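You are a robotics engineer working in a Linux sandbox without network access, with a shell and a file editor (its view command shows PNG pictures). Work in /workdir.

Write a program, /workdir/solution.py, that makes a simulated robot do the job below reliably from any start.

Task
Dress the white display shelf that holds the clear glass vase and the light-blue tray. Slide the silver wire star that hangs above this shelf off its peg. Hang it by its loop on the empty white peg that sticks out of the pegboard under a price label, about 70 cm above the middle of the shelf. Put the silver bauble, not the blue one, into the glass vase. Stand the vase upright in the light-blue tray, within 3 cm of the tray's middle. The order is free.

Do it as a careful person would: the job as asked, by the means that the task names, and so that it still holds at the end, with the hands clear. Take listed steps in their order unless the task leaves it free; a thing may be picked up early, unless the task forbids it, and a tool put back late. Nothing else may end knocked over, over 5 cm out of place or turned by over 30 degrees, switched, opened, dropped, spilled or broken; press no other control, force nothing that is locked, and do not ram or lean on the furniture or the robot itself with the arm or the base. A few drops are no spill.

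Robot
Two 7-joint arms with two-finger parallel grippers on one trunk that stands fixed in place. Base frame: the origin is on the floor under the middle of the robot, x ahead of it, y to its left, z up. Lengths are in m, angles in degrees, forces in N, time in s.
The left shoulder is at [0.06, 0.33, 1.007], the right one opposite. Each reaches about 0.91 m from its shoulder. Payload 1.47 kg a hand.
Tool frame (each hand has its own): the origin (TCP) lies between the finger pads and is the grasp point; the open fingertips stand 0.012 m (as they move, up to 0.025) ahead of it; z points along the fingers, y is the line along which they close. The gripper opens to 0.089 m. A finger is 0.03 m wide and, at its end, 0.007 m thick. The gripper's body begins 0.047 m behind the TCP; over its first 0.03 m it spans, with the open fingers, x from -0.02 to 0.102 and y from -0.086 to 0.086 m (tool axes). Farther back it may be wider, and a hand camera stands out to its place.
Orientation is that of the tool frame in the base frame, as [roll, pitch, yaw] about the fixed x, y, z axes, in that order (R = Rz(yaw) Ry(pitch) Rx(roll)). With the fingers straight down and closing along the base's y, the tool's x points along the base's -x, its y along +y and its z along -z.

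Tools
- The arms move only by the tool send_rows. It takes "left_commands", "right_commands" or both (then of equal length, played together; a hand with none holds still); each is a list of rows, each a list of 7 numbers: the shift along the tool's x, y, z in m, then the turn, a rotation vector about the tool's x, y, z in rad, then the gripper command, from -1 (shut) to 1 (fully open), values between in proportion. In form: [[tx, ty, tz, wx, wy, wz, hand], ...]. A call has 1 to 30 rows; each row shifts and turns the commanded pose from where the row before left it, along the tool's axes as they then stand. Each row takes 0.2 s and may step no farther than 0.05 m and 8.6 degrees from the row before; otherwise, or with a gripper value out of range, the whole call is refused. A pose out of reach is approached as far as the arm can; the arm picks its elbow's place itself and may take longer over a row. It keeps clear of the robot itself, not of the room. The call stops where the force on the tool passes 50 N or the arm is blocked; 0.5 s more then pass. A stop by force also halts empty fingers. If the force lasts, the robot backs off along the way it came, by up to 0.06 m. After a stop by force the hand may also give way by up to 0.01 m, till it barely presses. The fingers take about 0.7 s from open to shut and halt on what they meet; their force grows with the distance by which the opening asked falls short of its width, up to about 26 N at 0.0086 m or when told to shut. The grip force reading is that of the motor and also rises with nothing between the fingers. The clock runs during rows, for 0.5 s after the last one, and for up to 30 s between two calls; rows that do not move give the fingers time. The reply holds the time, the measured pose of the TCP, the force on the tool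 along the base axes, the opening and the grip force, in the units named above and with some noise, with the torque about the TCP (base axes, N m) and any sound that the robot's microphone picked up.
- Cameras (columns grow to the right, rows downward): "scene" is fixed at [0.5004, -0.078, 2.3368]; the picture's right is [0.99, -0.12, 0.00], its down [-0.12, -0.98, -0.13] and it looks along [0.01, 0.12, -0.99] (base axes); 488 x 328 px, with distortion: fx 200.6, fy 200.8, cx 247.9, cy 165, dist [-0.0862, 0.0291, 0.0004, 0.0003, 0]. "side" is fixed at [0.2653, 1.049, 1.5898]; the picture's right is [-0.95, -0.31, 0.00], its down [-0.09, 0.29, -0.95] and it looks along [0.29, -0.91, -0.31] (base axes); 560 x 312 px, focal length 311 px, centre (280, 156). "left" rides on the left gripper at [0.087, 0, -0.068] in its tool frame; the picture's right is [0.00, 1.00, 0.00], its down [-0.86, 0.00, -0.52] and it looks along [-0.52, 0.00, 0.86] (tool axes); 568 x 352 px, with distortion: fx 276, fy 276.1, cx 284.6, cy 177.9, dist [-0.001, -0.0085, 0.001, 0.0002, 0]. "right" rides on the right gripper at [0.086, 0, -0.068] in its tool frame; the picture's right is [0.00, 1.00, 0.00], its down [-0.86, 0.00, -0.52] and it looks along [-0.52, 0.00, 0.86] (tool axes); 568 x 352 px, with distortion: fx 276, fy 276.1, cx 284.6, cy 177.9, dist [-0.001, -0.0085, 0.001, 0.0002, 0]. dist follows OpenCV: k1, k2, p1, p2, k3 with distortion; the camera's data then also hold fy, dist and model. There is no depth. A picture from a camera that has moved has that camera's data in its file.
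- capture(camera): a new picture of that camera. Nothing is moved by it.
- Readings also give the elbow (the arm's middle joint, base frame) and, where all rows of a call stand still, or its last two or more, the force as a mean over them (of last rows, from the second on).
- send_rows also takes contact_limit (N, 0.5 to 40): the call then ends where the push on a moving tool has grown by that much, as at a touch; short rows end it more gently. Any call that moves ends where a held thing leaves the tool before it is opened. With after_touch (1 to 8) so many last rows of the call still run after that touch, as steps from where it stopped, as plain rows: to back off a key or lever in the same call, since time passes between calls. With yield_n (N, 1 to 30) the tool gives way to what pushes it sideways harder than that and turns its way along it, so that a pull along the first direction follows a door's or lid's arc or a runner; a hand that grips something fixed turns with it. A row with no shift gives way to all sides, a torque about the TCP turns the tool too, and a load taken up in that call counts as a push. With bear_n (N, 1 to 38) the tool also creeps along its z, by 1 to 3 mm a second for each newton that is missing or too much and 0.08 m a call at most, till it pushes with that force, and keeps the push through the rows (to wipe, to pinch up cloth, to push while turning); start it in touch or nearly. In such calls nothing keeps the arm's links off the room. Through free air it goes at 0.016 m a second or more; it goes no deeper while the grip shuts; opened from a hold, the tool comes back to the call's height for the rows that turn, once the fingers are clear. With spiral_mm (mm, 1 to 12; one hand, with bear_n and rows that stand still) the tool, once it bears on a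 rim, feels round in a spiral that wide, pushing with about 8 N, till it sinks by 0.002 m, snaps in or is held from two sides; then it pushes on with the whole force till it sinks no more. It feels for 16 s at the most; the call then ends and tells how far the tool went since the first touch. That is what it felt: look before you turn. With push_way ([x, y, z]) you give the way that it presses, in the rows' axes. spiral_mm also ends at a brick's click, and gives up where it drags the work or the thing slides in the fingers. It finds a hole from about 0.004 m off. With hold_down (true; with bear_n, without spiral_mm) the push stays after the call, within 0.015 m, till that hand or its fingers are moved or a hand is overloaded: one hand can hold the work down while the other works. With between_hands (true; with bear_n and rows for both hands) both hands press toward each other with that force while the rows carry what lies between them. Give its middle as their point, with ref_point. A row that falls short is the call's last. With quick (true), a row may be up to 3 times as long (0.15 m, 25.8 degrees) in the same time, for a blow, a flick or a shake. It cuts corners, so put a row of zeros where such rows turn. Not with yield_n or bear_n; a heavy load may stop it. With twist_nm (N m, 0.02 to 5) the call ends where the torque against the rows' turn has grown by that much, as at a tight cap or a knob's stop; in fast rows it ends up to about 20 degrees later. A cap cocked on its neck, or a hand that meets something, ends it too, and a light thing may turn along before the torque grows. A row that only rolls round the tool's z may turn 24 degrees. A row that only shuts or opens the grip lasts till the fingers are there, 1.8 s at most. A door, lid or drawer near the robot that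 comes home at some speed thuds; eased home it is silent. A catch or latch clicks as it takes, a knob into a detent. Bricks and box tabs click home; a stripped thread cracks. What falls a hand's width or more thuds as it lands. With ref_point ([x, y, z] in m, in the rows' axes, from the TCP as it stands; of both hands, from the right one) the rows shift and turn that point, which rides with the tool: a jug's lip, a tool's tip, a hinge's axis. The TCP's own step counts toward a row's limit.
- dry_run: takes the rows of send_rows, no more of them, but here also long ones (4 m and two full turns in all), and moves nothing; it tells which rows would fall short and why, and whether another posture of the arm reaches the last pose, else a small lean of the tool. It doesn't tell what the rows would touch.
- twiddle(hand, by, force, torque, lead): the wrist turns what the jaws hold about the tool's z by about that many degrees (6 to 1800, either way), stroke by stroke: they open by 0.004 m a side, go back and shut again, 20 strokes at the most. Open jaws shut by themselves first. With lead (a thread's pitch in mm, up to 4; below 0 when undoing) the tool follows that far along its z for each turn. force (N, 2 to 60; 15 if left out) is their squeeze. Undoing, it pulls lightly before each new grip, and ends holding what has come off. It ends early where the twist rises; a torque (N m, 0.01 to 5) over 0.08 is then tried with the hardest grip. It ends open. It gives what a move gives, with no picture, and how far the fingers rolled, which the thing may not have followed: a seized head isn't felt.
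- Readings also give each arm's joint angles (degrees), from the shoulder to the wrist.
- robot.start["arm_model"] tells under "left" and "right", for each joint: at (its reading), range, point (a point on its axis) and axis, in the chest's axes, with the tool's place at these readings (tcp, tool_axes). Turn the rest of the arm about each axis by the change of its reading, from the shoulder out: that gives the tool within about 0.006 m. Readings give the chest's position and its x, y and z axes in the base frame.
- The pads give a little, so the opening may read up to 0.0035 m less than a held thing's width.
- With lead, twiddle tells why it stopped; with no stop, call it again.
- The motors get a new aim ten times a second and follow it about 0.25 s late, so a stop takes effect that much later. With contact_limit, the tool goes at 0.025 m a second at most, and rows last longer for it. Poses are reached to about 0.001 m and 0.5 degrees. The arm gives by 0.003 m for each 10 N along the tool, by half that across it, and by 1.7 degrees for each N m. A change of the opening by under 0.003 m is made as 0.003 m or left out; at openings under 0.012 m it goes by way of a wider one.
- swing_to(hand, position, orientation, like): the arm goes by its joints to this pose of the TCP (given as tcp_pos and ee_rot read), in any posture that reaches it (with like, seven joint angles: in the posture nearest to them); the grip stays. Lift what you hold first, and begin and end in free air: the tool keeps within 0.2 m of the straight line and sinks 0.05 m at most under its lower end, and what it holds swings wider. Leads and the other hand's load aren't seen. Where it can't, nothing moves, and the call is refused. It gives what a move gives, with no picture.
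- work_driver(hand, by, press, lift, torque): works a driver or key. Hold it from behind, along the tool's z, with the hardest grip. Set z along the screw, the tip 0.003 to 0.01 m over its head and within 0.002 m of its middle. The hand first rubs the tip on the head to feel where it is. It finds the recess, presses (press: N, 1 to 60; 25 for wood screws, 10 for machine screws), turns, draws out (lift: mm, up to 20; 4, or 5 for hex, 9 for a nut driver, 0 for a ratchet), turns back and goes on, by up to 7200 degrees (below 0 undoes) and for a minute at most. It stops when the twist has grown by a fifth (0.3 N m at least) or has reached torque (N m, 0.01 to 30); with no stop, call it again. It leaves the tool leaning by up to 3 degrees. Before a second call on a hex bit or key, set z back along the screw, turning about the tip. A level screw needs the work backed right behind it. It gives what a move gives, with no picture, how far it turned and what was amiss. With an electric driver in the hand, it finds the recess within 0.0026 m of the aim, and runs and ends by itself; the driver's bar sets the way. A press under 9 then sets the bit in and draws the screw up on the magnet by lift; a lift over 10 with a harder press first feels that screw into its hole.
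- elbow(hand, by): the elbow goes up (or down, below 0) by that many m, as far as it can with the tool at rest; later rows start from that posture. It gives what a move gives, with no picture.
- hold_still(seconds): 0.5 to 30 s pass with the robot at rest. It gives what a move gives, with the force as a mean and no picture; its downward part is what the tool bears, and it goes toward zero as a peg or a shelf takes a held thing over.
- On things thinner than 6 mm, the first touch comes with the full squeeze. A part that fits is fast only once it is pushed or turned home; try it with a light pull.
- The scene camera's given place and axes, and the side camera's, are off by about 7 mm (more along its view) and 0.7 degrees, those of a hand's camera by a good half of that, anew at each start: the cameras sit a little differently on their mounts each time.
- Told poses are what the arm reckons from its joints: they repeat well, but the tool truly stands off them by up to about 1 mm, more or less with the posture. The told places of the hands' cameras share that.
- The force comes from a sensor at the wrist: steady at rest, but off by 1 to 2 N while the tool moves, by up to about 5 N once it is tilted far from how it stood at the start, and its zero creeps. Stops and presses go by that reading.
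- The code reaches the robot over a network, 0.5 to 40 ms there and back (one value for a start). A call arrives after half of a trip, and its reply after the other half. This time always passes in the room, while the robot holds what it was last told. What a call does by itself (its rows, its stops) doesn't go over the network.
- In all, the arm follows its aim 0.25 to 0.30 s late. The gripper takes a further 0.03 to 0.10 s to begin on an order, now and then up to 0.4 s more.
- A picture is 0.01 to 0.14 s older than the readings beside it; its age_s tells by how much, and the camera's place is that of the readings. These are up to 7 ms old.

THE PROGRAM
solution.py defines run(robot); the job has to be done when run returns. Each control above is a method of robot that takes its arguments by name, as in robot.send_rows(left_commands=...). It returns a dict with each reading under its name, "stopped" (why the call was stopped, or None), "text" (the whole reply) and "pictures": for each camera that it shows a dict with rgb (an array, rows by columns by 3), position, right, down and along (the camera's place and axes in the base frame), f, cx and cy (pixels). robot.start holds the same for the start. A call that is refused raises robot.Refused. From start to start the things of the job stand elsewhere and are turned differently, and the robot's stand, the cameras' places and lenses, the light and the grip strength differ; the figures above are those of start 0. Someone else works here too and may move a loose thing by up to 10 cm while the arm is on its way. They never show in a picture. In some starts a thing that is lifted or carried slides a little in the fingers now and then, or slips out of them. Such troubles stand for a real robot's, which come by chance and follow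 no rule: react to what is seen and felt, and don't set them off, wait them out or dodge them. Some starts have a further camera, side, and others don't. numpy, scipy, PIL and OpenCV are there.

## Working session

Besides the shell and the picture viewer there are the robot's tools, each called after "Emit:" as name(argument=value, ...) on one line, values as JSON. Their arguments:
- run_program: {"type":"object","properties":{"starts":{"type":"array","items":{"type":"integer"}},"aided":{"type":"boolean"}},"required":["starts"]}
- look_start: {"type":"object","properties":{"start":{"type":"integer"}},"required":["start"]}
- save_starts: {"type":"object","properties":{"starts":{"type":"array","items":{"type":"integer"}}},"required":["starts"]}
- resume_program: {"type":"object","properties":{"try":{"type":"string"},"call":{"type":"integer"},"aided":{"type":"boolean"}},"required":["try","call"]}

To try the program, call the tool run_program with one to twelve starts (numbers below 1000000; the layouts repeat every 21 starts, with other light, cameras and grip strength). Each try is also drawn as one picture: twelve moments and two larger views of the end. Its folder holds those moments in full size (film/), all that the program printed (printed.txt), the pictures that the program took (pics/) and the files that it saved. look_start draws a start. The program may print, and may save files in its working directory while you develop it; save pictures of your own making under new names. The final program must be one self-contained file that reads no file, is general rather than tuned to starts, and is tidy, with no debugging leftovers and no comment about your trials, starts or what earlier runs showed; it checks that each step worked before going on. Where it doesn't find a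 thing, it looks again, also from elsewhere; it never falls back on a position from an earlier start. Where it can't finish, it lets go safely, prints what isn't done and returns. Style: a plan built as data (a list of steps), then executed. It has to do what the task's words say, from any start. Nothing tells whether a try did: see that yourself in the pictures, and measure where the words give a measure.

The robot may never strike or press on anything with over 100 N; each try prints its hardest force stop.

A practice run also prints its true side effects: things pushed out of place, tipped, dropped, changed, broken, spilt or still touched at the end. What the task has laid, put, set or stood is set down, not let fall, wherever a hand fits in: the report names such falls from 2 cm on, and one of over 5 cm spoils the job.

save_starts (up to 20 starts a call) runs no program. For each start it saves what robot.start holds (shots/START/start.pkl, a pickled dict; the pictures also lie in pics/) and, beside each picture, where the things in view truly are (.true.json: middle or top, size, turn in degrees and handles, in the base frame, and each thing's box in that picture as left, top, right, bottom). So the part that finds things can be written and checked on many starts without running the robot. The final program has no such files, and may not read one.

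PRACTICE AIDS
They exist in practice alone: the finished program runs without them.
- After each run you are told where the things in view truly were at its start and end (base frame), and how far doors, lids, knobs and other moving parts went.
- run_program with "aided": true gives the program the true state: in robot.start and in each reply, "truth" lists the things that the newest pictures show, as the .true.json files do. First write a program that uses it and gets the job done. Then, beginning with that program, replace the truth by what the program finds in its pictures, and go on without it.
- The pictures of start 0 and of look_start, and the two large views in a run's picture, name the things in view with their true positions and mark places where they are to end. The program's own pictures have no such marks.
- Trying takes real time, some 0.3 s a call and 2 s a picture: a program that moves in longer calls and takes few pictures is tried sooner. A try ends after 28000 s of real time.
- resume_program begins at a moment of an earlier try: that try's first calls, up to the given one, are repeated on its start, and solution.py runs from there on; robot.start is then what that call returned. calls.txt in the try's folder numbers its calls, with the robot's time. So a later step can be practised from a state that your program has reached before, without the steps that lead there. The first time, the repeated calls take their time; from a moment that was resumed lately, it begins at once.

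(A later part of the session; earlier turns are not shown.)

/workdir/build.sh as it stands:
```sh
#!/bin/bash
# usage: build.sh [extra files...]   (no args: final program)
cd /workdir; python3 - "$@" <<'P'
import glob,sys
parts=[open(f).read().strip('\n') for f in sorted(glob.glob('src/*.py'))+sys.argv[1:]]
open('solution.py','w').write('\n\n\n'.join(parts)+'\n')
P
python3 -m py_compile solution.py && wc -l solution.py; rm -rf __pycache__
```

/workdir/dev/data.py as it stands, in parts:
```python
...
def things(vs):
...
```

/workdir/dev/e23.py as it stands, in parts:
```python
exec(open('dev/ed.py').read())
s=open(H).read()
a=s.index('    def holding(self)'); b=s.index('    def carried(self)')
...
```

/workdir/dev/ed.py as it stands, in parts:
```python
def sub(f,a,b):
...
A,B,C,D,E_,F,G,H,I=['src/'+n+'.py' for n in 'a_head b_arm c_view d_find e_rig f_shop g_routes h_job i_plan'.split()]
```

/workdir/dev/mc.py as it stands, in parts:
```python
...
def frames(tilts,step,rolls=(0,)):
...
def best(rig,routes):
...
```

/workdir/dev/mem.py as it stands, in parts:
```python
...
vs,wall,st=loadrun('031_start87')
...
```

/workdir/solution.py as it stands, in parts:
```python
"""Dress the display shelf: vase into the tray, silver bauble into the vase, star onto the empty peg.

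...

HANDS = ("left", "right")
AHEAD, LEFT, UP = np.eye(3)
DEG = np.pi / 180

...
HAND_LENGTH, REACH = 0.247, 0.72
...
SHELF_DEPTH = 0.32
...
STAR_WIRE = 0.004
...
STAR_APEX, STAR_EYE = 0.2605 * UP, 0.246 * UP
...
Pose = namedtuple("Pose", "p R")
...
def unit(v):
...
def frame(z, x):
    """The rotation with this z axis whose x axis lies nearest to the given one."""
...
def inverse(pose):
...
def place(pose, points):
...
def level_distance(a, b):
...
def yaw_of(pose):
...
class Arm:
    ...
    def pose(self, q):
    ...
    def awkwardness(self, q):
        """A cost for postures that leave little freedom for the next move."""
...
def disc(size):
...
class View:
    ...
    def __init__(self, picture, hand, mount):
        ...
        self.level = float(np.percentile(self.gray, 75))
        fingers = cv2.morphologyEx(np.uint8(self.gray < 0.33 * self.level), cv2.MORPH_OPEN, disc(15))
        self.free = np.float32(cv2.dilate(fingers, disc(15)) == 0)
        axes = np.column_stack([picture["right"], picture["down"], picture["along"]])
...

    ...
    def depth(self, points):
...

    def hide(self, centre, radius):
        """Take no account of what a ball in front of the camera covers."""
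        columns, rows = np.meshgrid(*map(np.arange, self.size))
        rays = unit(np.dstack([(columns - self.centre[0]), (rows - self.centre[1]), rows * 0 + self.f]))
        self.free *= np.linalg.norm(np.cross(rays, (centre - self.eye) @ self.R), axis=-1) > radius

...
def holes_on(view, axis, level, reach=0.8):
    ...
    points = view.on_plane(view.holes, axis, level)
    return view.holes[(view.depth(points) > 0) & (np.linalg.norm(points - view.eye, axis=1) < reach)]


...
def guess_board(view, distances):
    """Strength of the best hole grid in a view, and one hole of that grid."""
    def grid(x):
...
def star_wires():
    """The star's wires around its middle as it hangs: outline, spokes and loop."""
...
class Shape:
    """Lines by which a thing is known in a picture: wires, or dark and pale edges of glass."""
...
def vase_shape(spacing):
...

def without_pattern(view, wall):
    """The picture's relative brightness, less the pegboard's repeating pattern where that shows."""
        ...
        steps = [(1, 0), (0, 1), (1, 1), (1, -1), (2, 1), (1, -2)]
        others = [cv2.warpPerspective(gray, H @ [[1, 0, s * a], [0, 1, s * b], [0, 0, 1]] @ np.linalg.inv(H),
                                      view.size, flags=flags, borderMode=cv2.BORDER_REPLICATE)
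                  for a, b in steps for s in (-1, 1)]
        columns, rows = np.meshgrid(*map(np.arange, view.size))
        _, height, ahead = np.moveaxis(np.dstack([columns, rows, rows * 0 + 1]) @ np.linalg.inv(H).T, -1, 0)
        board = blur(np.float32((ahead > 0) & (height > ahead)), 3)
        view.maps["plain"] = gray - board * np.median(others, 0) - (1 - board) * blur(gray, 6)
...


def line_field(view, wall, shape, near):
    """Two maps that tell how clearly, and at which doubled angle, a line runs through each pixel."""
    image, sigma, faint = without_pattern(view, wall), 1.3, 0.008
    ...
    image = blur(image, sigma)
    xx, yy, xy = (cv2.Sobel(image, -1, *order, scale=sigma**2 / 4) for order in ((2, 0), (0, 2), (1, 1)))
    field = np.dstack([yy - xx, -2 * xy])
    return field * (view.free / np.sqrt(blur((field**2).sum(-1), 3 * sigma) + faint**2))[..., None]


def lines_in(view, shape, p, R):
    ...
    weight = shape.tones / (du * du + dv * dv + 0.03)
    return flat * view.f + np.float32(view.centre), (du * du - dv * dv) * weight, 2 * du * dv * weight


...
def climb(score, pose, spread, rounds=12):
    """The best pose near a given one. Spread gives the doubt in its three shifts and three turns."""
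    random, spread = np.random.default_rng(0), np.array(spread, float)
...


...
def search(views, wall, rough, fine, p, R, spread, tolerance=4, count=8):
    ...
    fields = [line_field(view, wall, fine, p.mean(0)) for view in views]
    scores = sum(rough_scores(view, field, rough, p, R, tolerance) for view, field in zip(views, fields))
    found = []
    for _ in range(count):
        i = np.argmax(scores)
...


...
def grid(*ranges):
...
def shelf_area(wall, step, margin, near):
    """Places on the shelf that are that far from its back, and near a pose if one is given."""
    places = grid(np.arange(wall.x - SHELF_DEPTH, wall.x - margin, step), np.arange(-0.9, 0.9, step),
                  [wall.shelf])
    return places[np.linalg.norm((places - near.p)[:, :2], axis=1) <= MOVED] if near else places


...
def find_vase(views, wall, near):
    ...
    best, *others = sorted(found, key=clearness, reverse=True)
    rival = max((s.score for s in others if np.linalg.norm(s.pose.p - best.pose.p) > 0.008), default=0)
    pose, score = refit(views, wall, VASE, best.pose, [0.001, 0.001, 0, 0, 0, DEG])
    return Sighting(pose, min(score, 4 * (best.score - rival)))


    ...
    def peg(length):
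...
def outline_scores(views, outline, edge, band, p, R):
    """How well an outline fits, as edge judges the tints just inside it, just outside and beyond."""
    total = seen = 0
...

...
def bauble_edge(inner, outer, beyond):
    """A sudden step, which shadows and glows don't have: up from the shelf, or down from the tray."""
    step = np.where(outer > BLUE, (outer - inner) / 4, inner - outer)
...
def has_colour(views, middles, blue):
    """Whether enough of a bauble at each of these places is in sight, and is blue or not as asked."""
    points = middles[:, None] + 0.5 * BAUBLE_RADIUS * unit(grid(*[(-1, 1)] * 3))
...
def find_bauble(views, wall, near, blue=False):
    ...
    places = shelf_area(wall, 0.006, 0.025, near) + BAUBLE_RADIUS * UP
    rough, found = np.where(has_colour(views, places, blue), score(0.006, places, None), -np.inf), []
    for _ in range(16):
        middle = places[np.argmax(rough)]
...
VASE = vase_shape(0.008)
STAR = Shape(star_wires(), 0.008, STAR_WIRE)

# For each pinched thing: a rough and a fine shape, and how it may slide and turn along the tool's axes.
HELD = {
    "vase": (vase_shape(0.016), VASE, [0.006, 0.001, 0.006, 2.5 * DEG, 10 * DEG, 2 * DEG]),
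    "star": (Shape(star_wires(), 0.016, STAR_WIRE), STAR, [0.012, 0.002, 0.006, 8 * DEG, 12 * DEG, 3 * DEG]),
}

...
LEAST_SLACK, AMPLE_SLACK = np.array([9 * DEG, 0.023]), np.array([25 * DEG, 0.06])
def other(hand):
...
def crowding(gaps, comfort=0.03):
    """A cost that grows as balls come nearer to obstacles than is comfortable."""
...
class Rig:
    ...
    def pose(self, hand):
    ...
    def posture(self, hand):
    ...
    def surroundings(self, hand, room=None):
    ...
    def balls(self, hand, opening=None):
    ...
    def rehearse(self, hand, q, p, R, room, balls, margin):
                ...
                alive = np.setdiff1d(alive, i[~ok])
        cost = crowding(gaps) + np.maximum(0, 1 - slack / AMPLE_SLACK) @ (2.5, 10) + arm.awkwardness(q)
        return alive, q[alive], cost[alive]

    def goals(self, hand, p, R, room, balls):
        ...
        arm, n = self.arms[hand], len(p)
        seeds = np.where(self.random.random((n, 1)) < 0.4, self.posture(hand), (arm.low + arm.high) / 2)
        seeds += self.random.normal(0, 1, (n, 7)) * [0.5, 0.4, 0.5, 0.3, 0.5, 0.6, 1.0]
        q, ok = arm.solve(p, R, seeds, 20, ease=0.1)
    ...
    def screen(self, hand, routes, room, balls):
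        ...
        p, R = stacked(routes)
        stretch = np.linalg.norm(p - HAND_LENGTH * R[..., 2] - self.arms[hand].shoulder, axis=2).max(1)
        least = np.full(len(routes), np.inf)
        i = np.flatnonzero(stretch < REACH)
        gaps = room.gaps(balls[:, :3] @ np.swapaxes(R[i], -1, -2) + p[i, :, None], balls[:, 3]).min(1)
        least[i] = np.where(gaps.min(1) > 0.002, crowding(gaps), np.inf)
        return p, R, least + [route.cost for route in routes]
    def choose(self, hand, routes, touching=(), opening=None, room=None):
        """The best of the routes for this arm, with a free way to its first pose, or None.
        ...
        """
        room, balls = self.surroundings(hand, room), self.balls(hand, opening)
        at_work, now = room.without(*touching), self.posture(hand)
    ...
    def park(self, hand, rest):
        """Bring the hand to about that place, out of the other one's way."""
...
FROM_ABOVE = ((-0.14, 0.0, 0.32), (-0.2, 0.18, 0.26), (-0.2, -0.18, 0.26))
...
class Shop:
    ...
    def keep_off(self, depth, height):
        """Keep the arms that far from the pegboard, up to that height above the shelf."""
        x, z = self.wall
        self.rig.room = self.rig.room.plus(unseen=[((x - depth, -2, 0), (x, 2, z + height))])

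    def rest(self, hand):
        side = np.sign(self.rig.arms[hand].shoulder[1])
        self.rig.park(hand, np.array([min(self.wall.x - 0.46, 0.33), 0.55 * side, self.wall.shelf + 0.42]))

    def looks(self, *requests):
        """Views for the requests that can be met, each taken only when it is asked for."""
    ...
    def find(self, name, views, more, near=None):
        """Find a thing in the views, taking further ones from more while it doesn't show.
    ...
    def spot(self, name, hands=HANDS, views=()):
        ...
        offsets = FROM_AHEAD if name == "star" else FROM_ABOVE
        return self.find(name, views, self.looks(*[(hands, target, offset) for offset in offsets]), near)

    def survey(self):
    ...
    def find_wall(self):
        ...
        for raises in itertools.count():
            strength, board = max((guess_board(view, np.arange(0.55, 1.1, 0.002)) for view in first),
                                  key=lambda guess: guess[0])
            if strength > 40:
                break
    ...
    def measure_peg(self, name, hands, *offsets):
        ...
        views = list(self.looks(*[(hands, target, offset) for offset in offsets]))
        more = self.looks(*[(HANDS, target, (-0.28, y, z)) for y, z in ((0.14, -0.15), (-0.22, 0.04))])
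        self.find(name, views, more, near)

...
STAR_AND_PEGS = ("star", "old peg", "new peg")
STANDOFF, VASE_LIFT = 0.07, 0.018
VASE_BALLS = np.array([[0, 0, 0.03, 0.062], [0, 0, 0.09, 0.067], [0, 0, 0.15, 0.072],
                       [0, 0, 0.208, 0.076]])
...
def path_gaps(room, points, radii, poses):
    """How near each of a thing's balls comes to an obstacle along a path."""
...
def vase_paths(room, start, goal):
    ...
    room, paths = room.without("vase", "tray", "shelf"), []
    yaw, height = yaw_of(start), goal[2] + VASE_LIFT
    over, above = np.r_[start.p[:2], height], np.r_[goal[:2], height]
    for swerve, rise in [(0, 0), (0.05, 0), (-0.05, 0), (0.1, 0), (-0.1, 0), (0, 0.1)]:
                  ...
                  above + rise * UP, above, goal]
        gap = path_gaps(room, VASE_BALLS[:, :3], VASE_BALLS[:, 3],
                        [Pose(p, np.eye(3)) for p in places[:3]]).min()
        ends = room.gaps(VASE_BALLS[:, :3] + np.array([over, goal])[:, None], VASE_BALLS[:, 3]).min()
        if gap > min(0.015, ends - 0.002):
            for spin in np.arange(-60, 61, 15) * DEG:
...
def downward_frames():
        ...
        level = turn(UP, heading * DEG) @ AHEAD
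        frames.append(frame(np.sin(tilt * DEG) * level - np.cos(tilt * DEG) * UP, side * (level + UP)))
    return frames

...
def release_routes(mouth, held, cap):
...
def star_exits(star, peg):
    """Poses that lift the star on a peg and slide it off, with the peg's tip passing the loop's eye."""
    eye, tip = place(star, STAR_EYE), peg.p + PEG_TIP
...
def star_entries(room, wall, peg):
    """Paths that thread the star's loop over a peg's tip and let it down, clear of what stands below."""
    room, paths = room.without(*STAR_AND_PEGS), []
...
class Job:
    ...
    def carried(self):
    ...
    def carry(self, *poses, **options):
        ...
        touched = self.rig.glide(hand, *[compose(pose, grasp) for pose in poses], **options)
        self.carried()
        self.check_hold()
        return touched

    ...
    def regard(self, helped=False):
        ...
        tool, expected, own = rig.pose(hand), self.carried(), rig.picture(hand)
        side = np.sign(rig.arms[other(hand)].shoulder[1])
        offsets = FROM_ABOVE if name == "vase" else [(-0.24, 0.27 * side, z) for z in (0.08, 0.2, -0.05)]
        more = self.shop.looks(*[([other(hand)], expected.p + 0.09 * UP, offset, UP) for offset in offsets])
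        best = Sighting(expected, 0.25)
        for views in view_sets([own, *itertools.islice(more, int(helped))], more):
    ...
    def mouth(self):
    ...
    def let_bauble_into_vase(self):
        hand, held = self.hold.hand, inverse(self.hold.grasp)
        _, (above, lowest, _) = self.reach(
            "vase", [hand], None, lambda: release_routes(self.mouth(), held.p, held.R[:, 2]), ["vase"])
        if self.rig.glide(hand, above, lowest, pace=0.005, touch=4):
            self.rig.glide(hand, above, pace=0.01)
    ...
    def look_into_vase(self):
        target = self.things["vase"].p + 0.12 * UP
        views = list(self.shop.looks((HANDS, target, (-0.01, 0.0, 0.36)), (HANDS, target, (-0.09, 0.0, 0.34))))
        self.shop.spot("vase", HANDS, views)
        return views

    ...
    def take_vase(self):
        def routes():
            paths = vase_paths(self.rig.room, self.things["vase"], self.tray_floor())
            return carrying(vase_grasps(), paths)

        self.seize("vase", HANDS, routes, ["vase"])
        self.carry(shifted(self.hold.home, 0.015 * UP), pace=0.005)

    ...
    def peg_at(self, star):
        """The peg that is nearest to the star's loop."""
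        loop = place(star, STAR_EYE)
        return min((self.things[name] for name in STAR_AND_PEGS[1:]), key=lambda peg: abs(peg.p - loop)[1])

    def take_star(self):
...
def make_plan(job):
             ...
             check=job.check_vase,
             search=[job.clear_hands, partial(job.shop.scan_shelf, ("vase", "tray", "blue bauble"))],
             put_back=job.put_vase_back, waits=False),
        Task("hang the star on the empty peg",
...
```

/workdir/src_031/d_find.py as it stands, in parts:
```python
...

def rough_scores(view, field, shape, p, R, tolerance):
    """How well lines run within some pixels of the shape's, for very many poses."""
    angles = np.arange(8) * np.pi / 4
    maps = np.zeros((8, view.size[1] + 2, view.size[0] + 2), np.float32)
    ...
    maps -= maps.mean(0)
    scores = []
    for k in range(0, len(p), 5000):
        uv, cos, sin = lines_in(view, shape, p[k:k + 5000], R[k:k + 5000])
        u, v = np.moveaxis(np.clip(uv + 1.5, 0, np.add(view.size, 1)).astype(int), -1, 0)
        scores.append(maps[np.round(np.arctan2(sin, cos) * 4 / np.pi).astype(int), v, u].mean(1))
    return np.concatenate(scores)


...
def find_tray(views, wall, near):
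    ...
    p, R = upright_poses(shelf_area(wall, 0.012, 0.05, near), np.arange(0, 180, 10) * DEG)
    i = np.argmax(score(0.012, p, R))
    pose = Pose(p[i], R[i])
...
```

```bash
cd /workdir; cat dev/ed.py; python3 - <<'E'
exec(open('dev/ed.py').read())
sub(D,'''def rough_scores(view, field, shape, p, R, tolerance):
    """How well lines run within some pixels of the shape's, for very many poses."""
    angles''','''def in_batches(score, p, R, size=2000):
    """The scores of very many poses, worked out a part at a time to save memory."""
    return np.concatenate([score(p[k:k + size], R[k:k + size]) for k in range(0, len(p), size)])


def rough_scores(view, field, shape, p, R, tolerance):
    """How well lines run within some pixels of the shape's, for very many poses."""
    def score(p, R):
        uv, cos, sin = lines_in(view, shape, p, R)
        u, v = np.moveaxis(np.clip(uv + 1.5, 0, np.add(view.size, 1)).astype(int), -1, 0)
        return maps[np.round(np.arctan2(sin, cos) * 4 / np.pi).astype(int), v, u].mean(1)

    angles''')
sub(D,'''    scores = []
    for k in range(0, len(p), 5000):
        uv, cos, sin = lines_in(view, shape, p[k:k + 5000], R[k:k + 5000])
        u, v = np.moveaxis(np.clip(uv + 1.5, 0, np.add(view.size, 1)).astype(int), -1, 0)
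        scores.append(maps[np.round(np.arctan2(sin, cos) * 4 / np.pi).astype(int), v, u].mean(1))
    return np.concatenate(scores)
''','''    return in_batches(score, p, R)
''')
sub(D,"i = np.argmax(score(0.012, p, R))","i = np.argmax(in_batches(partial(score, 0.012), p, R))")
E
python3 dev/mem.py
```

```text
def sub(f,a,b):
    f='/workdir/'+f; s=open(f).read(); assert s.count(a)==1,(f,a,s.count(a)); open(f,'w').write(s.replace(a,b))
A,B,C,D,E_,F,G,H,I=['src/'+n+'.py' for n in 'a_head b_arm c_view d_find e_rig f_shop g_routes h_job i_plan'.split()]
rss after load 254.08203125 33
[('star', [2, 3, 4, 5, 6, 7]), ('new peg', [8, 9]), ('old peg', [10, 11]), ('vase', [12, 13, 14, 15]), ('tray', [12, 13, 14, 15]), ('silver bauble', [12, 13, 14, 15]), ('blue bauble', [12, 13, 14, 15]), ('silver bauble', [16]), ('vase', [17]), ('vase', [17, 18]), ('vase', [19, 20]), ('vase', [21]), ('held', [22]), ('held', [23]), ('held', [24]), ('tray', [24]), ('vase', [25, 26]), ('tray', [25, 26]), ('star', [27]), ('held', [28]), ('held', [29]), ('held', [30, 31]), ('star', [32])]
star peak 54 MB 3.5s [0.5974 0.3841 1.2245] [-0.1 -0.1 -0.1] s0.59
new peg peak 43 MB 0.4s [ 0.5789 -0.0113  1.4562] [-0.  0. -0.] s1.29
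old peg peak 43 MB 0.4s [0.4875 0.3835 1.4851] [-0.  0. -0.] s1.21
vase peak 53 MB 2.8s [ 0.5552 -0.3747  0.761 ] [-0.  -0.  10.8] s0.50
tray peak 32 MB 3.1s [ 0.5479 -0.0971  0.761 ] [0.  0.  3.5] s0.87
silver bauble peak 104 MB 1.3s [0.6822 0.3313 0.791 ] [ 0.  0. -0.] s0.58
blue bauble peak 104 MB 1.2s [0.5804 0.3228 0.791 ] [0. 0. 0.] s0.99
calib peak 3 MB 0.4s 
rods peak 21 MB 0.4s 
held vase peak 43 MB 1.0s [ 0.5507 -0.378   0.7546] [ 0.9  1.2 69.4] s0.46
held vase peak 43 MB 0.9s [ 0.5492 -0.1935  0.7902] [-0.3  0.5 71.9] s0.68
held vase peak 43 MB 0.9s [ 0.5495 -0.0961  0.7909] [-0.  -0.2 71.9] s0.63
held star peak 47 MB 1.8s [0.5975 0.3839 1.2346] [-0.4  0.   0.3] s0.51
held star peak 47 MB 1.8s [0.4442 0.3838 1.2544] [-0.3  0.1  0.2] s0.49
held star peak 50 MB 3.3s [ 0.5169 -0.0407  1.2285] [-7.   0.1 -0.2] s0.40
rss 372.5390625
```

View /workdir/runs/031_start88/film.png

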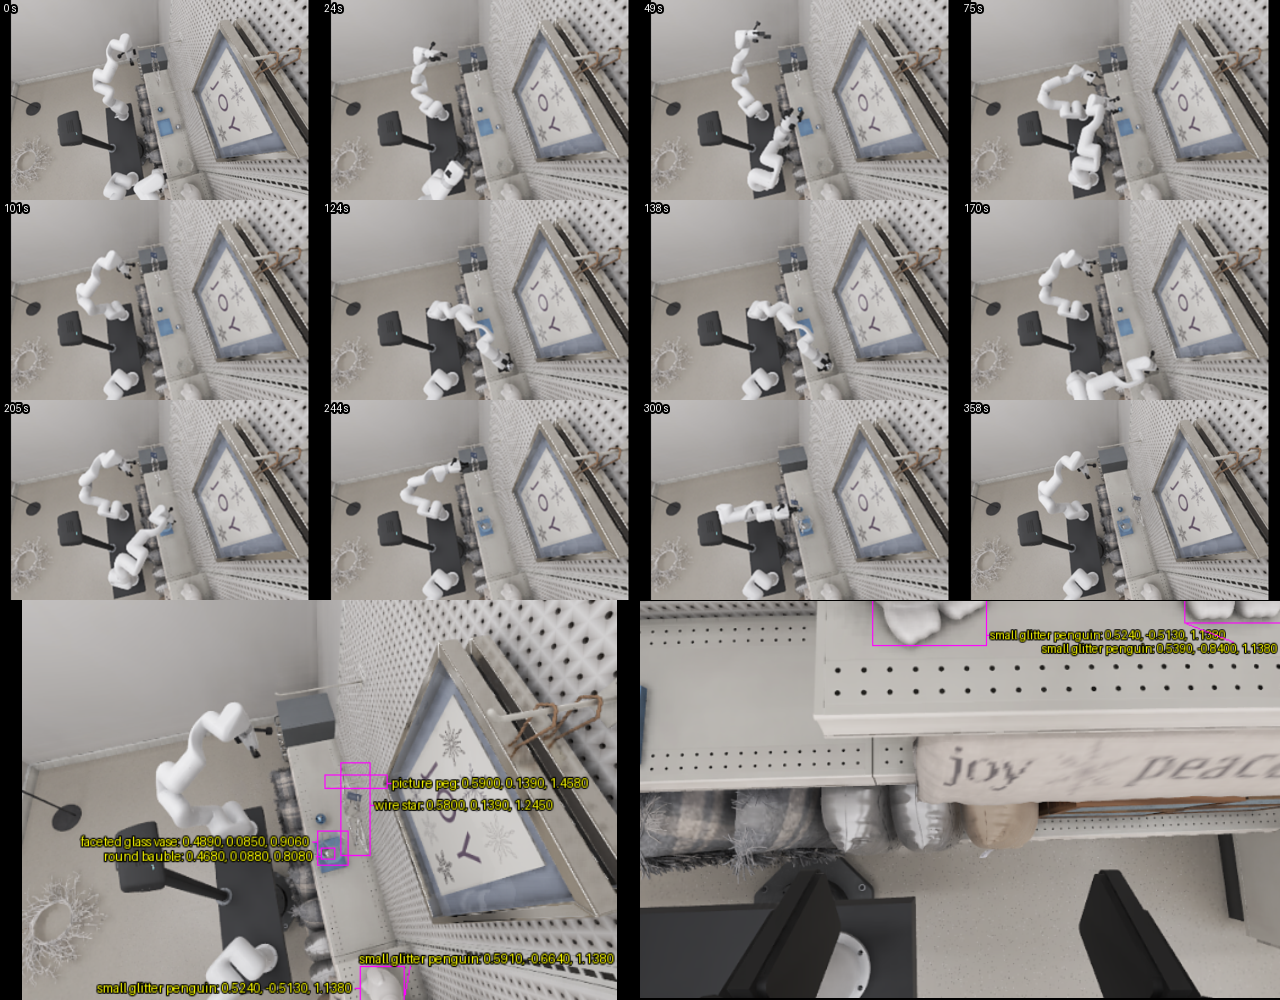

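```bash
cd /workdir; cat dev/show.py; grep shot runs/031_start88/log.txt | head -40
```

```text
exec(open('/workdir/dev/data.py').read())
vs,wall,st=loadrun(sys.argv[1]); ids=eval(sys.argv[2]); ims=[]
for i in ids:
    v=vs[i]; im=u8(v.rgb).copy()
    for lab,idl,pose,s in st['finds']:
        if idl==[i] and pose is not None:
            pose=Pose(*pose)
            if 'bauble' in lab:
                pts=bauble_outline(v,pose.p[None],None)[0][0]; im=draw(v,closed(pts),1,(255,0,0),im)
            if lab=='vase': im=draw(v,vase_lines(pose),1,(255,0,0),im)
    cv2.putText(im,str(i),(5,20),0,0.7,(255,255,0),2); ims.append(im)
while len(ims)%3: ims.append(ims[0]*0)
im=np.vstack([np.hstack(ims[k:k+3]) for k in range(0,len(ims),3)])
cv2.imwrite('/workdir/v/show.png',im[...,::-1])
1 shot 0 left find_wall
2 shot 1 right find_wall
6 shot 2 left find_wall
8 shot 3 left find_wall
10 shot 4 left find_wall
12 shot 5 right find_wall
14 shot 6 right find_wall
16 shot 7 right find_wall
18 shot 8 right measure_peg
20 shot 9 right measure_peg
22 shot 10 left measure_peg
25 shot 11 left measure_peg
27 shot 12 left scan_shelf
29 shot 13 right scan_shelf
31 shot 14 right scan_shelf
33 shot 15 right scan_shelf
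38 shot 16 left reach
45 shot 17 left reach
47 shot 18 right spot
53 shot 19 left look_into_vase
55 shot 20 left look_into_vase
60 shot 21 right reach
67 shot 22 right regard
70 shot 23 right regard
75 shot 24 right look_into_vase
77 shot 25 right look_into_vase
83 shot 26 left reach
90 shot 27 left regard
92 shot 28 left regard
94 shot 29 right regard
98 shot 30 left regard
100 shot 31 right regard
126 shot 32 left spot
```

View /workdir/start0/pics/000_side.png

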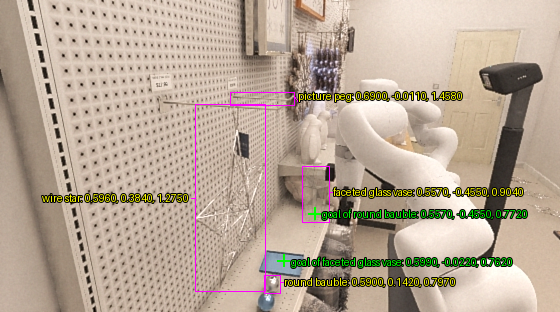

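```bash
cd /workdir; python3 dev/show.py 031_start88 "[0,12,3,26,29,32]"
```

```text
(no output)
```

View /workdir/v/show.png

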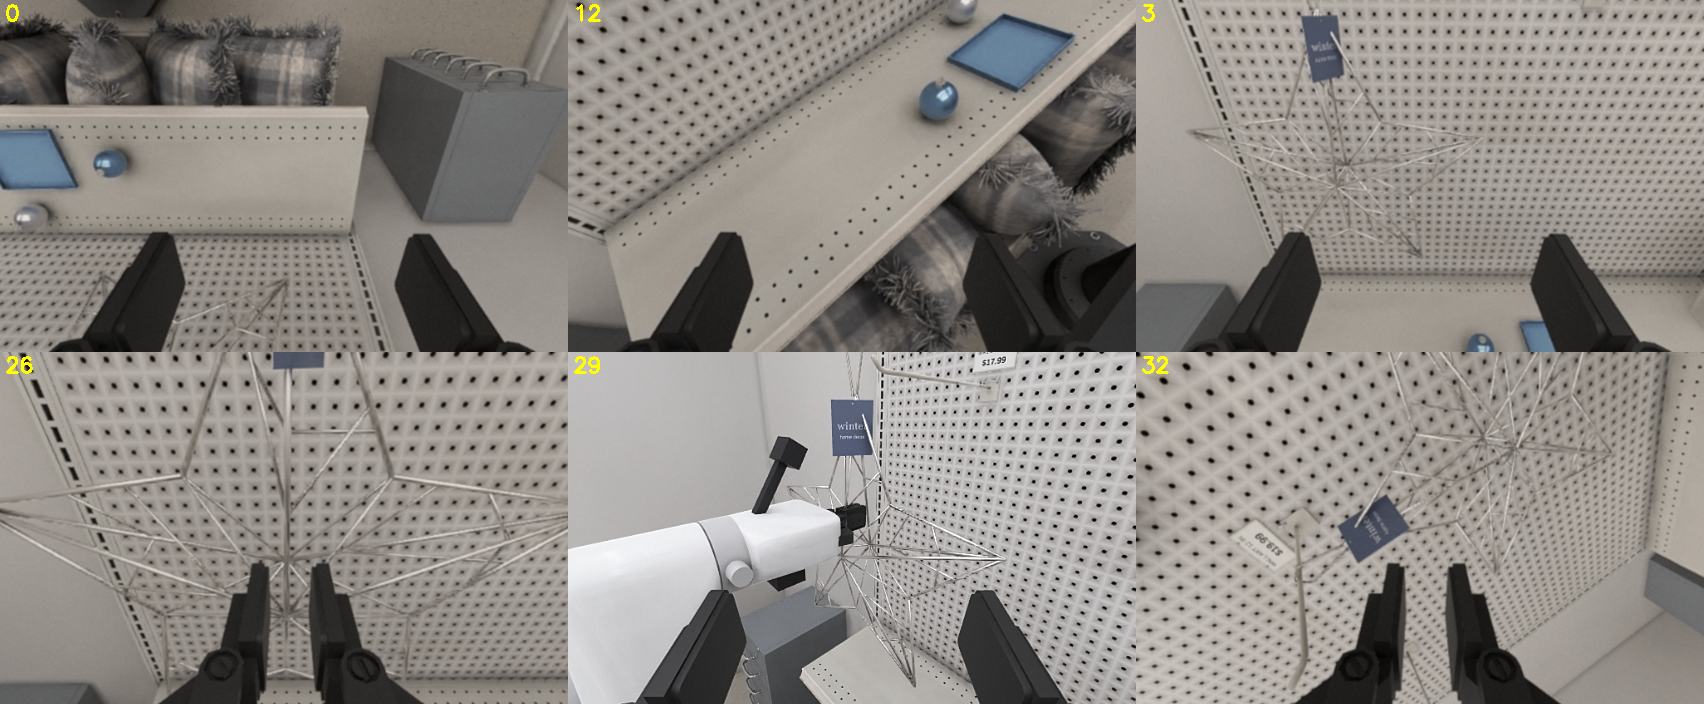

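```bash
cd /workdir; ./build.sh; python3 - <<'E'
import ast,re,collections
s=open('solution.py').read(); t=ast.parse(s)
names=collections.Counter(re.findall(r'[A-Za-z_]\w*',s))
defs=set()
for n in ast.walk(t):
    if isinstance(n,(ast.FunctionDef,ast.ClassDef)): defs.add(n.name)
    if isinstance(n,ast.Name) and isinstance(n.ctx,ast.Store): defs.add(n.id)
    if isinstance(n,ast.Attribute) and isinstance(n.ctx,ast.Store): defs.add(n.attr)
print('once:',[d for d in defs if names[d]==1])
for f in ast.walk(t):
    if isinstance(f,ast.FunctionDef):
        loads={n.id for n in ast.walk(f) if isinstance(n,ast.Name) and isinstance(n.ctx,ast.Load)}
        st={n.id for n in ast.walk(f) if isinstance(n,ast.Name) and isinstance(n.ctx,ast.Store)}|{a.arg for a in f.args.args}
        u=st-loads-{'_','self'}
        if u: print('unused in',f.name,u)
for i,l in enumerate(s.split('\n'),1):
    if len(l)>100: print(i,len(l),l.strip()[:60])
E
grep -n "room=" solution.py; python3 -m pyflakes solution.py 2>&1 | head
```

```text
1882 solution.py
once: ['__missing__']
1 101 """Dress the display shelf: vase into the tray, silver baubl
328 101 fingers = cv2.morphologyEx(np.uint8(self.gray < 0.33 * self.
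349 104 rays = unit(np.dstack([(columns - self.centre[0]), (rows - s
380 101 return view.holes[(view.depth(points) > 0) & (np.linalg.norm
539 109 others = [cv2.warpPerspective(gray, H @ [[1, 0, s * a], [0, 
543 108 _, height, ahead = np.moveaxis(np.dstack([columns, rows, row
550 101 """Two maps that tell how clearly, and at which doubled angl
556 105 xx, yy, xy = (cv2.Sobel(image, -1, *order, scale=sigma**2 / 
569 102 return flat * view.f + np.float32(view.centre), (du * du - d
601 101 """The best pose near a given one. Spread gives the doubt in
632 105 scores = sum(rough_scores(view, field, rough, p, R, toleranc
653 101 places = grid(np.arange(wall.x - SHELF_DEPTH, wall.x - margi
672 103 rival = max((s.score for s in others if np.linalg.norm(s.pos
769 101 """How well an outline fits, as edge judges the tints just i
785 102 """A sudden step, which shadows and glows don't have: up fro
791 102 """Whether enough of a bauble at each of these places is in 
813 101 rough, found = np.where(has_colour(views, places, blue), sco
835 104 # For each pinched thing: a rough and a fine shape, and how 
838 109 "star": (Shape(star_wires(), 0.016, STAR_WIRE), STAR, [0.012
1002 103 cost = crowding(gaps) + np.maximum(0, 1 - slack / AMPLE_SLAC
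1008 104 seeds = np.where(self.random.random((n, 1)) < 0.4, self.post
1027 103 stretch = np.linalg.norm(p - HAND_LENGTH * R[..., 2] - self.
1030 102 gaps = room.gaps(balls[:, :3] @ np.swapaxes(R[i], -1, -2) + 
1195 107 self.rig.park(hand, np.array([min(self.wall.x - 0.46, 0.33),
1220 105 return self.find(name, views, self.looks(*[(hands, target, o
1232 101 strength, board = max((guess_board(view, np.arange(0.55, 1.1
1294 103 more = self.looks(*[(HANDS, target, (-0.28, y, z)) for y, z 
1368 101 ends = room.gaps(VASE_BALLS[:, :3] + np.array([over, goal])[
1382 103 frames.append(frame(np.sin(tilt * DEG) * level - np.cos(tilt
1428 104 """Poses that lift the star on a peg and slide it off, with 
1434 105 """Paths that thread the star's loop over a peg's tip and le
1576 105 offsets = FROM_ABOVE if name == "vase" else [(-0.24, 0.27 * 
1577 108 more = self.shop.looks(*[([other(hand)], expected.p + 0.09 *
1616 103 "vase", [hand], None, lambda: release_routes(self.mouth(), h
1635 111 views = list(self.shop.looks((HANDS, target, (-0.01, 0.0, 0.
1732 107 return min((self.things[name] for name in STAR_AND_PEGS[1:])
1835 101 search=[job.clear_hands, partial(job.shop.scan_shelf, ("vase
958:    def surroundings(self, hand, room=None):
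1034:    def choose(self, hand, routes, touching=(), opening=None, room=None):
python3.13: No module named pyflakes
```

```bash
cd /workdir; python3 - <<'E'
exec(open('dev/ed.py').read())
sub(A,'"""Dress the display shelf: vase into the tray, silver bauble into the vase, star onto the empty peg.',
      '"""Dress the shelf: silver bauble into the vase, vase into the tray, star onto the empty peg.')
sub(C,'''        fingers = cv2.morphologyEx(np.uint8(self.gray < 0.33 * self.level), cv2.MORPH_OPEN, disc(15))
''','''        dark = np.uint8(self.gray < 0.33 * self.level)
        fingers = cv2.morphologyEx(dark, cv2.MORPH_OPEN, disc(15))
''')
sub(C,'''    def hide(self, centre, radius):
        """Take no account of what a ball in front of the camera covers."""
        columns, rows = np.meshgrid(*map(np.arange, self.size))
        rays = unit(np.dstack([(columns - self.centre[0]), (rows - self.centre[1]), rows * 0 + self.f]))
''','''    def pixels(self):
        """Each pixel's column and row, and a one."""
        columns, rows = np.meshgrid(*map(np.arange, self.size))
        return np.dstack([columns, rows, np.ones_like(rows)])

    def hide(self, centre, radius):
        """Take no account of what a ball in front of the camera covers."""
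        rays = unit(self.pixels() @ np.linalg.inv(self.K).T)
''')
sub(C,'''    return view.holes[(view.depth(points) > 0) & (np.linalg.norm(points - view.eye, axis=1) < reach)]
''','''    within = np.linalg.norm(points - view.eye, axis=1) < reach
    return view.holes[(view.depth(points) > 0) & within]
''')
sub(D,'''        others = [cv2.warpPerspective(gray, H @ [[1, 0, s * a], [0, 1, s * b], [0, 0, 1]] @ np.linalg.inv(H),
                                      view.size, flags=flags, borderMode=cv2.BORDER_REPLICATE)
                  for a, b in steps for s in (-1, 1)]
        columns, rows = np.meshgrid(*map(np.arange, view.size))
        _, height, ahead = np.moveaxis(np.dstack([columns, rows, rows * 0 + 1]) @ np.linalg.inv(H).T, -1, 0)
''','''        warps = [H @ [[1, 0, s * a], [0, 1, s * b], [0, 0, 1]] @ np.linalg.inv(H)
                 for a, b in steps for s in (-1, 1)]
        others = [cv2.warpPerspective(gray, warp, view.size, None, flags, cv2.BORDER_REPLICATE)
                  for warp in warps]
        _, height, ahead = np.moveaxis(view.pixels() @ np.linalg.inv(H).T, -1, 0)
''')
sub(D,'"""Two maps that tell how clearly, and at which doubled angle, a line runs through each pixel."""',
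      '"""Two maps that tell how clearly, and at which doubled angle, lines run through pixels."""')
sub(D,'''    xx, yy, xy = (cv2.Sobel(image, -1, *order, scale=sigma**2 / 4) for order in ((2, 0), (0, 2), (1, 1)))
''','''    xx, yy, xy = (cv2.Sobel(image, -1, *order, scale=sigma**2 / 4)
                  for order in ((2, 0), (0, 2), (1, 1)))
''')
sub(D,'''    return flat * view.f + np.float32(view.centre), (du * du - dv * dv) * weight, 2 * du * dv * weight
''','''    uv = flat * view.f + np.float32(view.centre)
    return uv, (du * du - dv * dv) * weight, 2 * du * dv * weight
''')
sub(D,'"""The best pose near a given one. Spread gives the doubt in its three shifts and three turns."""',
      '"""The best pose near a given one. Spread is the doubt in its three shifts and three turns."""')
sub(D,'''    scores = sum(rough_scores(view, field, rough, p, R, tolerance) for view, field in zip(views, fields))
''','''    scores = sum(rough_scores(view, field, rough, p, R, tolerance)
                 for view, field in zip(views, fields))
''')
sub(D,'''    places = grid(np.arange(wall.x - SHELF_DEPTH, wall.x - margin, step), np.arange(-0.9, 0.9, step),
                  [wall.shelf])
''','''    places = grid(np.arange(wall.x - SHELF_DEPTH, wall.x - margin, step),
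                  np.arange(-0.9, 0.9, step), [wall.shelf])
''')
sub(D,'''    rival = max((s.score for s in others if np.linalg.norm(s.pose.p - best.pose.p) > 0.008), default=0)
''','''    rival = max((s.score for s in others if level_distance(s.pose, best.pose) > 0.008), default=0)
''')
sub(D,'"""How well an outline fits, as edge judges the tints just inside it, just outside and beyond."""',
      '"""How well an outline fits, as edge judges the tints just inside, just outside and beyond."""')
sub(D,'''"""A sudden step, which shadows and glows don't have: up from the shelf, or down from the tray."""''',
      '''"""A sudden step, which shadows and glows lack: up from the shelf, or down from the tray."""''')
sub(D,'"""Whether enough of a bauble at each of these places is in sight, and is blue or not as asked."""',
      '"""Whether enough of a bauble at each place is in sight, and is blue or not as asked."""')
sub(D,'''    rough, found = np.where(has_colour(views, places, blue), score(0.006, places, None), -np.inf), []
''','''    rough = np.where(has_colour(views, places, blue), score(0.006, places, None), -np.inf)
    found = []
''')
sub(D,'''STAR = Shape(star_wires(), 0.008, STAR_WIRE)

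# For each pinched thing: a rough and a fine shape, and how it may slide and turn along the tool's axes.
HELD = {
    "vase": (vase_shape(0.016), VASE, [0.006, 0.001, 0.006, 2.5 * DEG, 10 * DEG, 2 * DEG]),
    "star": (Shape(star_wires(), 0.016, STAR_WIRE), STAR, [0.012, 0.002, 0.006, 8 * DEG, 12 * DEG, 3 * DEG]),
}''','''STAR = star_shape(0.008)

# For each pinched thing: a rough and a fine shape, and how it may slide and turn in the tool frame.
HELD = {
    "vase": (vase_shape(0.016), VASE, [0.006, 0.001, 0.006, 2.5 * DEG, 10 * DEG, 2 * DEG]),
    "star": (star_shape(0.016), STAR, [0.012, 0.002, 0.006, 8 * DEG, 12 * DEG, 3 * DEG]),
}''')
sub(D,'''def without_pattern(view, wall):''','''def star_shape(spacing):
    return Shape(star_wires(), spacing, STAR_WIRE)


def without_pattern(view, wall):''')
sub(E_,'''        cost = crowding(gaps) + np.maximum(0, 1 - slack / AMPLE_SLACK) @ (2.5, 10) + arm.awkwardness(q)
''','''        strain = np.maximum(0, 1 - slack / AMPLE_SLACK) @ (2.5, 10)
        cost = crowding(gaps) + strain + arm.awkwardness(q)
''')
sub(E_,'''        seeds = np.where(self.random.random((n, 1)) < 0.4, self.posture(hand), (arm.low + arm.high) / 2)
''','''        middle = (arm.low + arm.high) / 2
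        seeds = np.where(self.random.random((n, 1)) < 0.4, self.posture(hand), middle)
''')
sub(E_,'''        stretch = np.linalg.norm(p - HAND_LENGTH * R[..., 2] - self.arms[hand].shoulder, axis=2).max(1)
        least = np.full(len(routes), np.inf)
        i = np.flatnonzero(stretch < REACH)
        gaps = room.gaps(balls[:, :3] @ np.swapaxes(R[i], -1, -2) + p[i, :, None], balls[:, 3]).min(1)
''','''        wrists = p - HAND_LENGTH * R[..., 2]
        i = np.flatnonzero(np.linalg.norm(wrists - self.arms[hand].shoulder, axis=2).max(1) < REACH)
        centres = balls[:, :3] @ np.swapaxes(R[i], -1, -2) + p[i, :, None]
        gaps, least = room.gaps(centres, balls[:, 3]).min(1), np.full(len(routes), np.inf)
''')
sub(E_,"def choose(self, hand, routes, touching=(), opening=None, room=None):","def choose(self, hand, routes, touching=(), opening=None):")
sub(E_,"room, balls = self.surroundings(hand, room), self.balls(hand, opening)","room, balls = self.surroundings(hand), self.balls(hand, opening)")
sub(F,'''        side = np.sign(self.rig.arms[hand].shoulder[1])
        self.rig.park(hand, np.array([min(self.wall.x - 0.46, 0.33), 0.55 * side, self.wall.shelf + 0.42]))
''','''        x, z = self.wall
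        self.rig.park(hand, np.array([min(x - 0.46, 0.33), 0.55 * SIDES[hand], z + 0.42]))
''')
sub(A,'''HANDS = ("left", "right")
''','''HANDS = ("left", "right")
SIDES = {"left": 1, "right": -1}
''')
sub(F,'''        return self.find(name, views, self.looks(*[(hands, target, offset) for offset in offsets]), near)
''','''        more = self.looks(*[(hands, target, offset) for offset in offsets])
        return self.find(name, views, more, near)
''')
sub(F,'''            strength, board = max((guess_board(view, np.arange(0.55, 1.1, 0.002)) for view in first),
                                  key=lambda guess: guess[0])
''','''            guesses = [guess_board(view, np.arange(0.55, 1.1, 0.002)) for view in first]
            strength, board = max(guesses, key=lambda guess: guess[0])
''')
sub(F,'''        more = self.looks(*[(HANDS, target, (-0.28, y, z)) for y, z in ((0.14, -0.15), (-0.22, 0.04))])
''','''        more = self.looks((HANDS, target, (-0.28, 0.14, -0.15)),
                          (HANDS, target, (-0.28, -0.22, 0.04)))
''')
sub(G,'''        ends = room.gaps(VASE_BALLS[:, :3] + np.array([over, goal])[:, None], VASE_BALLS[:, 3]).min()
''','''        ends = room.gaps(centres + np.array([over, goal])[:, None], radii).min()
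''')
sub(G,'''        gap = path_gaps(room, VASE_BALLS[:, :3], VASE_BALLS[:, 3],
                        [Pose(p, np.eye(3)) for p in places[:3]]).min()
''','''        gap = path_gaps(room, centres, radii, [Pose(p, np.eye(3)) for p in places[:3]]).min()
''')
sub(G,'''    yaw, height = yaw_of(start), goal[2] + VASE_LIFT
''','''    centres, radii = VASE_BALLS[:, :3], VASE_BALLS[:, 3]
    yaw, height = yaw_of(start), goal[2] + VASE_LIFT
''')
sub(G,'''        frames.append(frame(np.sin(tilt * DEG) * level - np.cos(tilt * DEG) * UP, side * (level + UP)))
''','''        fingers = np.sin(tilt * DEG) * level - np.cos(tilt * DEG) * UP
        frames.append(frame(fingers, side * (level + UP)))
''')
sub(G,'''"""Poses that lift the star on a peg and slide it off, with the peg's tip passing the loop's eye."""''',
      '''"""Poses that lift the star on a peg and slide it off, with its loop's eye around the tip."""''')
sub(G,'''"""Paths that thread the star's loop over a peg's tip and let it down, clear of what stands below."""''',
      '''"""Paths that thread the star's loop over a peg's tip and let it down, clear of all below."""''')
sub(H,'''        side = np.sign(rig.arms[other(hand)].shoulder[1])
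        offsets = FROM_ABOVE if name == "vase" else [(-0.24, 0.27 * side, z) for z in (0.08, 0.2, -0.05)]
        more = self.shop.looks(*[([other(hand)], expected.p + 0.09 * UP, offset, UP) for offset in offsets])
''','''        helper, target = other(hand), expected.p + 0.09 * UP
        from_aside = [(-0.24, 0.27 * SIDES[helper], z) for z in (0.08, 0.2, -0.05)]
        offsets = FROM_ABOVE if name == "vase" else from_aside
        more = self.shop.looks(*[([helper], target, offset, UP) for offset in offsets])
''')
sub(H,'''        self.carried()
        self.shop.rest(other(hand))
        return own''','''        self.carried()
        self.shop.rest(helper)
        return own''')
sub(H,'''        hand, held = self.hold.hand, inverse(self.hold.grasp)
        _, (above, lowest, _) = self.reach(
            "vase", [hand], None, lambda: release_routes(self.mouth(), held.p, held.R[:, 2]), ["vase"])
''','''        def routes():
            return release_routes(self.mouth(), held.p, held.R[:, 2])

        hand, held = self.hold.hand, inverse(self.hold.grasp)
        _, (above, lowest, _) = self.reach("vase", [hand], None, routes, ["vase"])
''')
sub(H,'''        views = list(self.shop.looks((HANDS, target, (-0.01, 0.0, 0.36)), (HANDS, target, (-0.09, 0.0, 0.34))))
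''','''        views = list(self.shop.looks((HANDS, target, (-0.01, 0.0, 0.36)),
                                     (HANDS, target, (-0.09, 0.0, 0.34))))
''')
sub(H,'''        loop = place(star, STAR_EYE)
        return min((self.things[name] for name in STAR_AND_PEGS[1:]), key=lambda peg: abs(peg.p - loop)[1])
''','''        loop, pegs = place(star, STAR_EYE), (self.things["old peg"], self.things["new peg"])
        return min(pegs, key=lambda peg: abs(peg.p - loop)[1])
''')
sub(I,'''             search=[job.clear_hands, partial(job.shop.scan_shelf, ("vase", "tray", "blue bauble"))],
''','''             search=[job.clear_hands,
                     partial(job.shop.scan_shelf, ("vase", "tray", "blue bauble"))],
''')
E
./build.sh; awk 'length>100{print FILENAME": "FNR": "length}' solution.py; python3 dev/mem.py | tail -16; python3 dev/f2.py "[0,3,18]"
```

```text
1907 solution.py
star peak 51 MB 3.5s [0.5974 0.3841 1.2245] [-0.1 -0.1 -0.1] s0.59
new peg peak 39 MB 0.4s [ 0.5789 -0.0113  1.4562] [-0.  0. -0.] s1.29
old peg peak 39 MB 0.4s [0.4875 0.3835 1.4851] [-0.  0. -0.] s1.21
vase peak 50 MB 2.7s [ 0.5552 -0.3747  0.761 ] [-0.  -0.  10.8] s0.50
tray peak 32 MB 3.5s [ 0.5479 -0.0971  0.761 ] [0.  0.  3.5] s0.87
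silver bauble peak 104 MB 1.2s [0.6822 0.3313 0.791 ] [ 0.  0. -0.] s0.58
blue bauble peak 104 MB 1.2s [0.5804 0.3228 0.791 ] [0. 0. 0.] s0.99
calib peak 3 MB 0.3s 
rods peak 21 MB 0.4s 
held vase peak 40 MB 1.0s [ 0.5507 -0.378   0.7546] [ 0.9  1.2 69.4] s0.46
held vase peak 40 MB 1.0s [ 0.5492 -0.1935  0.7902] [-0.3  0.5 71.9] s0.68
held vase peak 40 MB 1.0s [ 0.5495 -0.0961  0.7909] [-0.  -0.2 71.9] s0.63
held star peak 47 MB 1.9s [0.5975 0.3839 1.2346] [-0.4  0.   0.3] s0.51
held star peak 47 MB 1.9s [0.4442 0.3838 1.2544] [-0.3  0.1  0.2] s0.49
held star peak 50 MB 3.4s [ 0.5169 -0.0407  1.2285] [-7.   0.1 -0.2] s0.40
rss 377.34765625
0 vase p0.0 r c1.1 z[ 0.1  0.3 -0.9] 2s | before r 1.0+0.3 2s | after l 2.3+0.8 r 10.3+0.4 6s | star e1.3 l c3.2 z[1. 0. 0.] 3s cam -1
3 vase p0.0 r c0.7 z[ 0.3 -0.1 -0.9] 3s | before l 3.7+1.1 4s | after l 3.7+0.7 5s | star e1.3 l c3.5 z[1. 0. 0.] 3s cam -1
18 vase p0.0 r c2.3 z[ 0.3  0.2 -0.9] 2s | before l 6.6+2.3 5s | after l 9.7+0.8 5s | star e0.8 l c8.8 z[1. 0. 0.] 6s cam +1
```

```bash
cd /workdir; cat dev/x_slip.py; echo ------; cat dev/x_bslip.py; echo -----; cat dev/x_sslip.py; echo ----; cat dev/x_move.py
```

```text
# forced slip of the vase over the tray's rim; the star is left out
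_make_plan = make_plan
def make_plan(job): return _make_plan(job)[:2]
_carry = Job.carry
def _slip_carry(self, *poses, **o):
    if self.hold.name == 'vase' and o.get('pace') == 0.01 and not getattr(self, 'slipped', 0):
        self.slipped = 1; tray = self.things['tray']
        want = np.random.default_rng(int(abs(tray.p[1]) * 1e5)).uniform(-0.03, 0.045)
        a, b = poses[0], poses[-1]
        for k in np.linspace(0, 1, 400):
            p = a.p + k * (b.p - a.p); out = (np.abs(place(inverse(tray), p))[:2] - TRAY_SIZE[:2] / 2).max()
            if out < want: break
        R = a.R @ Rot.from_rotvec(k * Rot.from_matrix(a.R.T @ b.R).as_rotvec()).as_matrix()
        _carry(self, a, Pose(p, R), **o); print('forced slip, middle %.0f mm outside the rim' % (1000 * out)); _say('FORCED SLIP', out)
        self.rig.grip(self.hold.hand, 0.012); self.rig.grip(self.hold.hand, 0.0); self.carried(); self.check_hold(); return True
    return _carry(self, *poses, **o)
Job.carry = _slip_carry
------
# the bauble is let fall once, at the lift or part way to the vase; the star is left out
_make_plan = make_plan
def make_plan(job): return _make_plan(job)[:2]
_trav = Rig.travel
def _slip(self, choice):
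    h = choice.hand
    if len(self.load[h]) and not getattr(self, 'slipped', 0):
        self.slipped = 1; rnd = np.random.default_rng(int(abs(self.pose(h).p[1]) * 1e7)); share = rnd.choice([0, 0.3, 0.7, 1.0])
        a, b = self.pose(h), choice.way[0]
        if share: self.glide(h, Pose(a.p + share * (b.p - a.p), a.R @ Rot.from_rotvec(share * Rot.from_matrix(a.R.T @ b.R).as_rotvec()).as_matrix()))
        print('drop at', self.pose(h).p.round(3)); self.grip(h, 0.08); self.grip(h, 0.0)
    _trav(self, choice)
Rig.travel = _slip
-----
# forced slide of the star; only the star is done
_make_plan = make_plan
def make_plan(job): return _make_plan(job)[2:]
_carry = Job.carry
def _slip_carry(self, *poses, **o):
    if self.hold.name == 'star' and o.get('touch') == 3:
        rnd = np.random.default_rng(int(abs(self.things['new peg'].p[1]) * 1e7)); when = rnd.choice([0, 0, 1, 1, 3]); f = rnd.uniform(0.2, 0.9)
        self.n = getattr(self, 'n', -1) + 1
        if self.n == when:
            rig, hand = self.rig, self.hold.hand; k = 0 if when == 3 else 1
            a, b = [self.carried(), *poses][k:k + 2]
            mid = Pose(a.p + f * (b.p - a.p), a.R @ Rot.from_rotvec(f * Rot.from_matrix(a.R.T @ b.R).as_rotvec()).as_matrix())
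            if _carry(self, *poses[:k], mid, **o): return True
            rig.readings = rig.robot.send_rows(**{hand + '_commands': [[0, 0, -0.0005, 0, 0, 0, 2 * 0.0121 / WIDE_OPEN - 1], [0, 0, 0.0005, 0, 0, 0, -1], [0, 0, 0, 0, 0, 0, -1]]})
            print('forced slide in move', when, 'at %.2f' % f, 'w', rig.width(hand)); _say('FORCED SLIP', when)
            self.check_hold()
            return _carry(self, *poses[k:], **o)
    return _carry(self, *poses, **o)
Job.carry = _slip_carry
----
# the program's idea of a thing's place is put off just before the arm goes there; the star is left out
_make_plan = make_plan
def make_plan(job): return _make_plan(job)[:2]
def _put_off(job, name):
    wall = job.shop.wall; pose = job.things[name]; rnd = np.random.default_rng(int(abs(pose.p[1]) * 1e7))
    half = {'vase': 0.07, 'tray': 0.085, 'silver bauble': 0.035}
    for _ in range(500):
        a = rnd.uniform(0, 2 * np.pi); d = rnd.uniform(0.07, 0.10) * np.array([np.cos(a), np.sin(a), 0]); p = pose.p + d
        if not wall.x - SHELF_DEPTH + half[name] < p[0] < wall.x - half[name] - 0.01: continue
        if p[1] < job.things['new peg'].p[1] - 0.46: continue
        if any(np.linalg.norm((p - job.things[o].p)[:2]) < half[name] + half.get(o, 0.035) + 0.02 for o in LOOSE if o != name and o in job.things): continue
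        job.shop.note(name, Pose(p, pose.R)); print('put off', name, (1000 * d).round()[:2]); _say('PUT OFF', name, d); return
def _before(method, *names):
    f = getattr(Job, method)
    def g(self, *a):
        if not getattr(self, 'off_' + method, 0):
            setattr(self, 'off_' + method, 1)
            for name in names: _put_off(self, name)
        return f(self, *a)
    setattr(Job, method, g)
_before('take_bauble', 'silver bauble'); _before('let_bauble_into_vase', 'vase'); _before('take_vase', 'vase'); _before('carry_vase_to_tray', 'tray')
```

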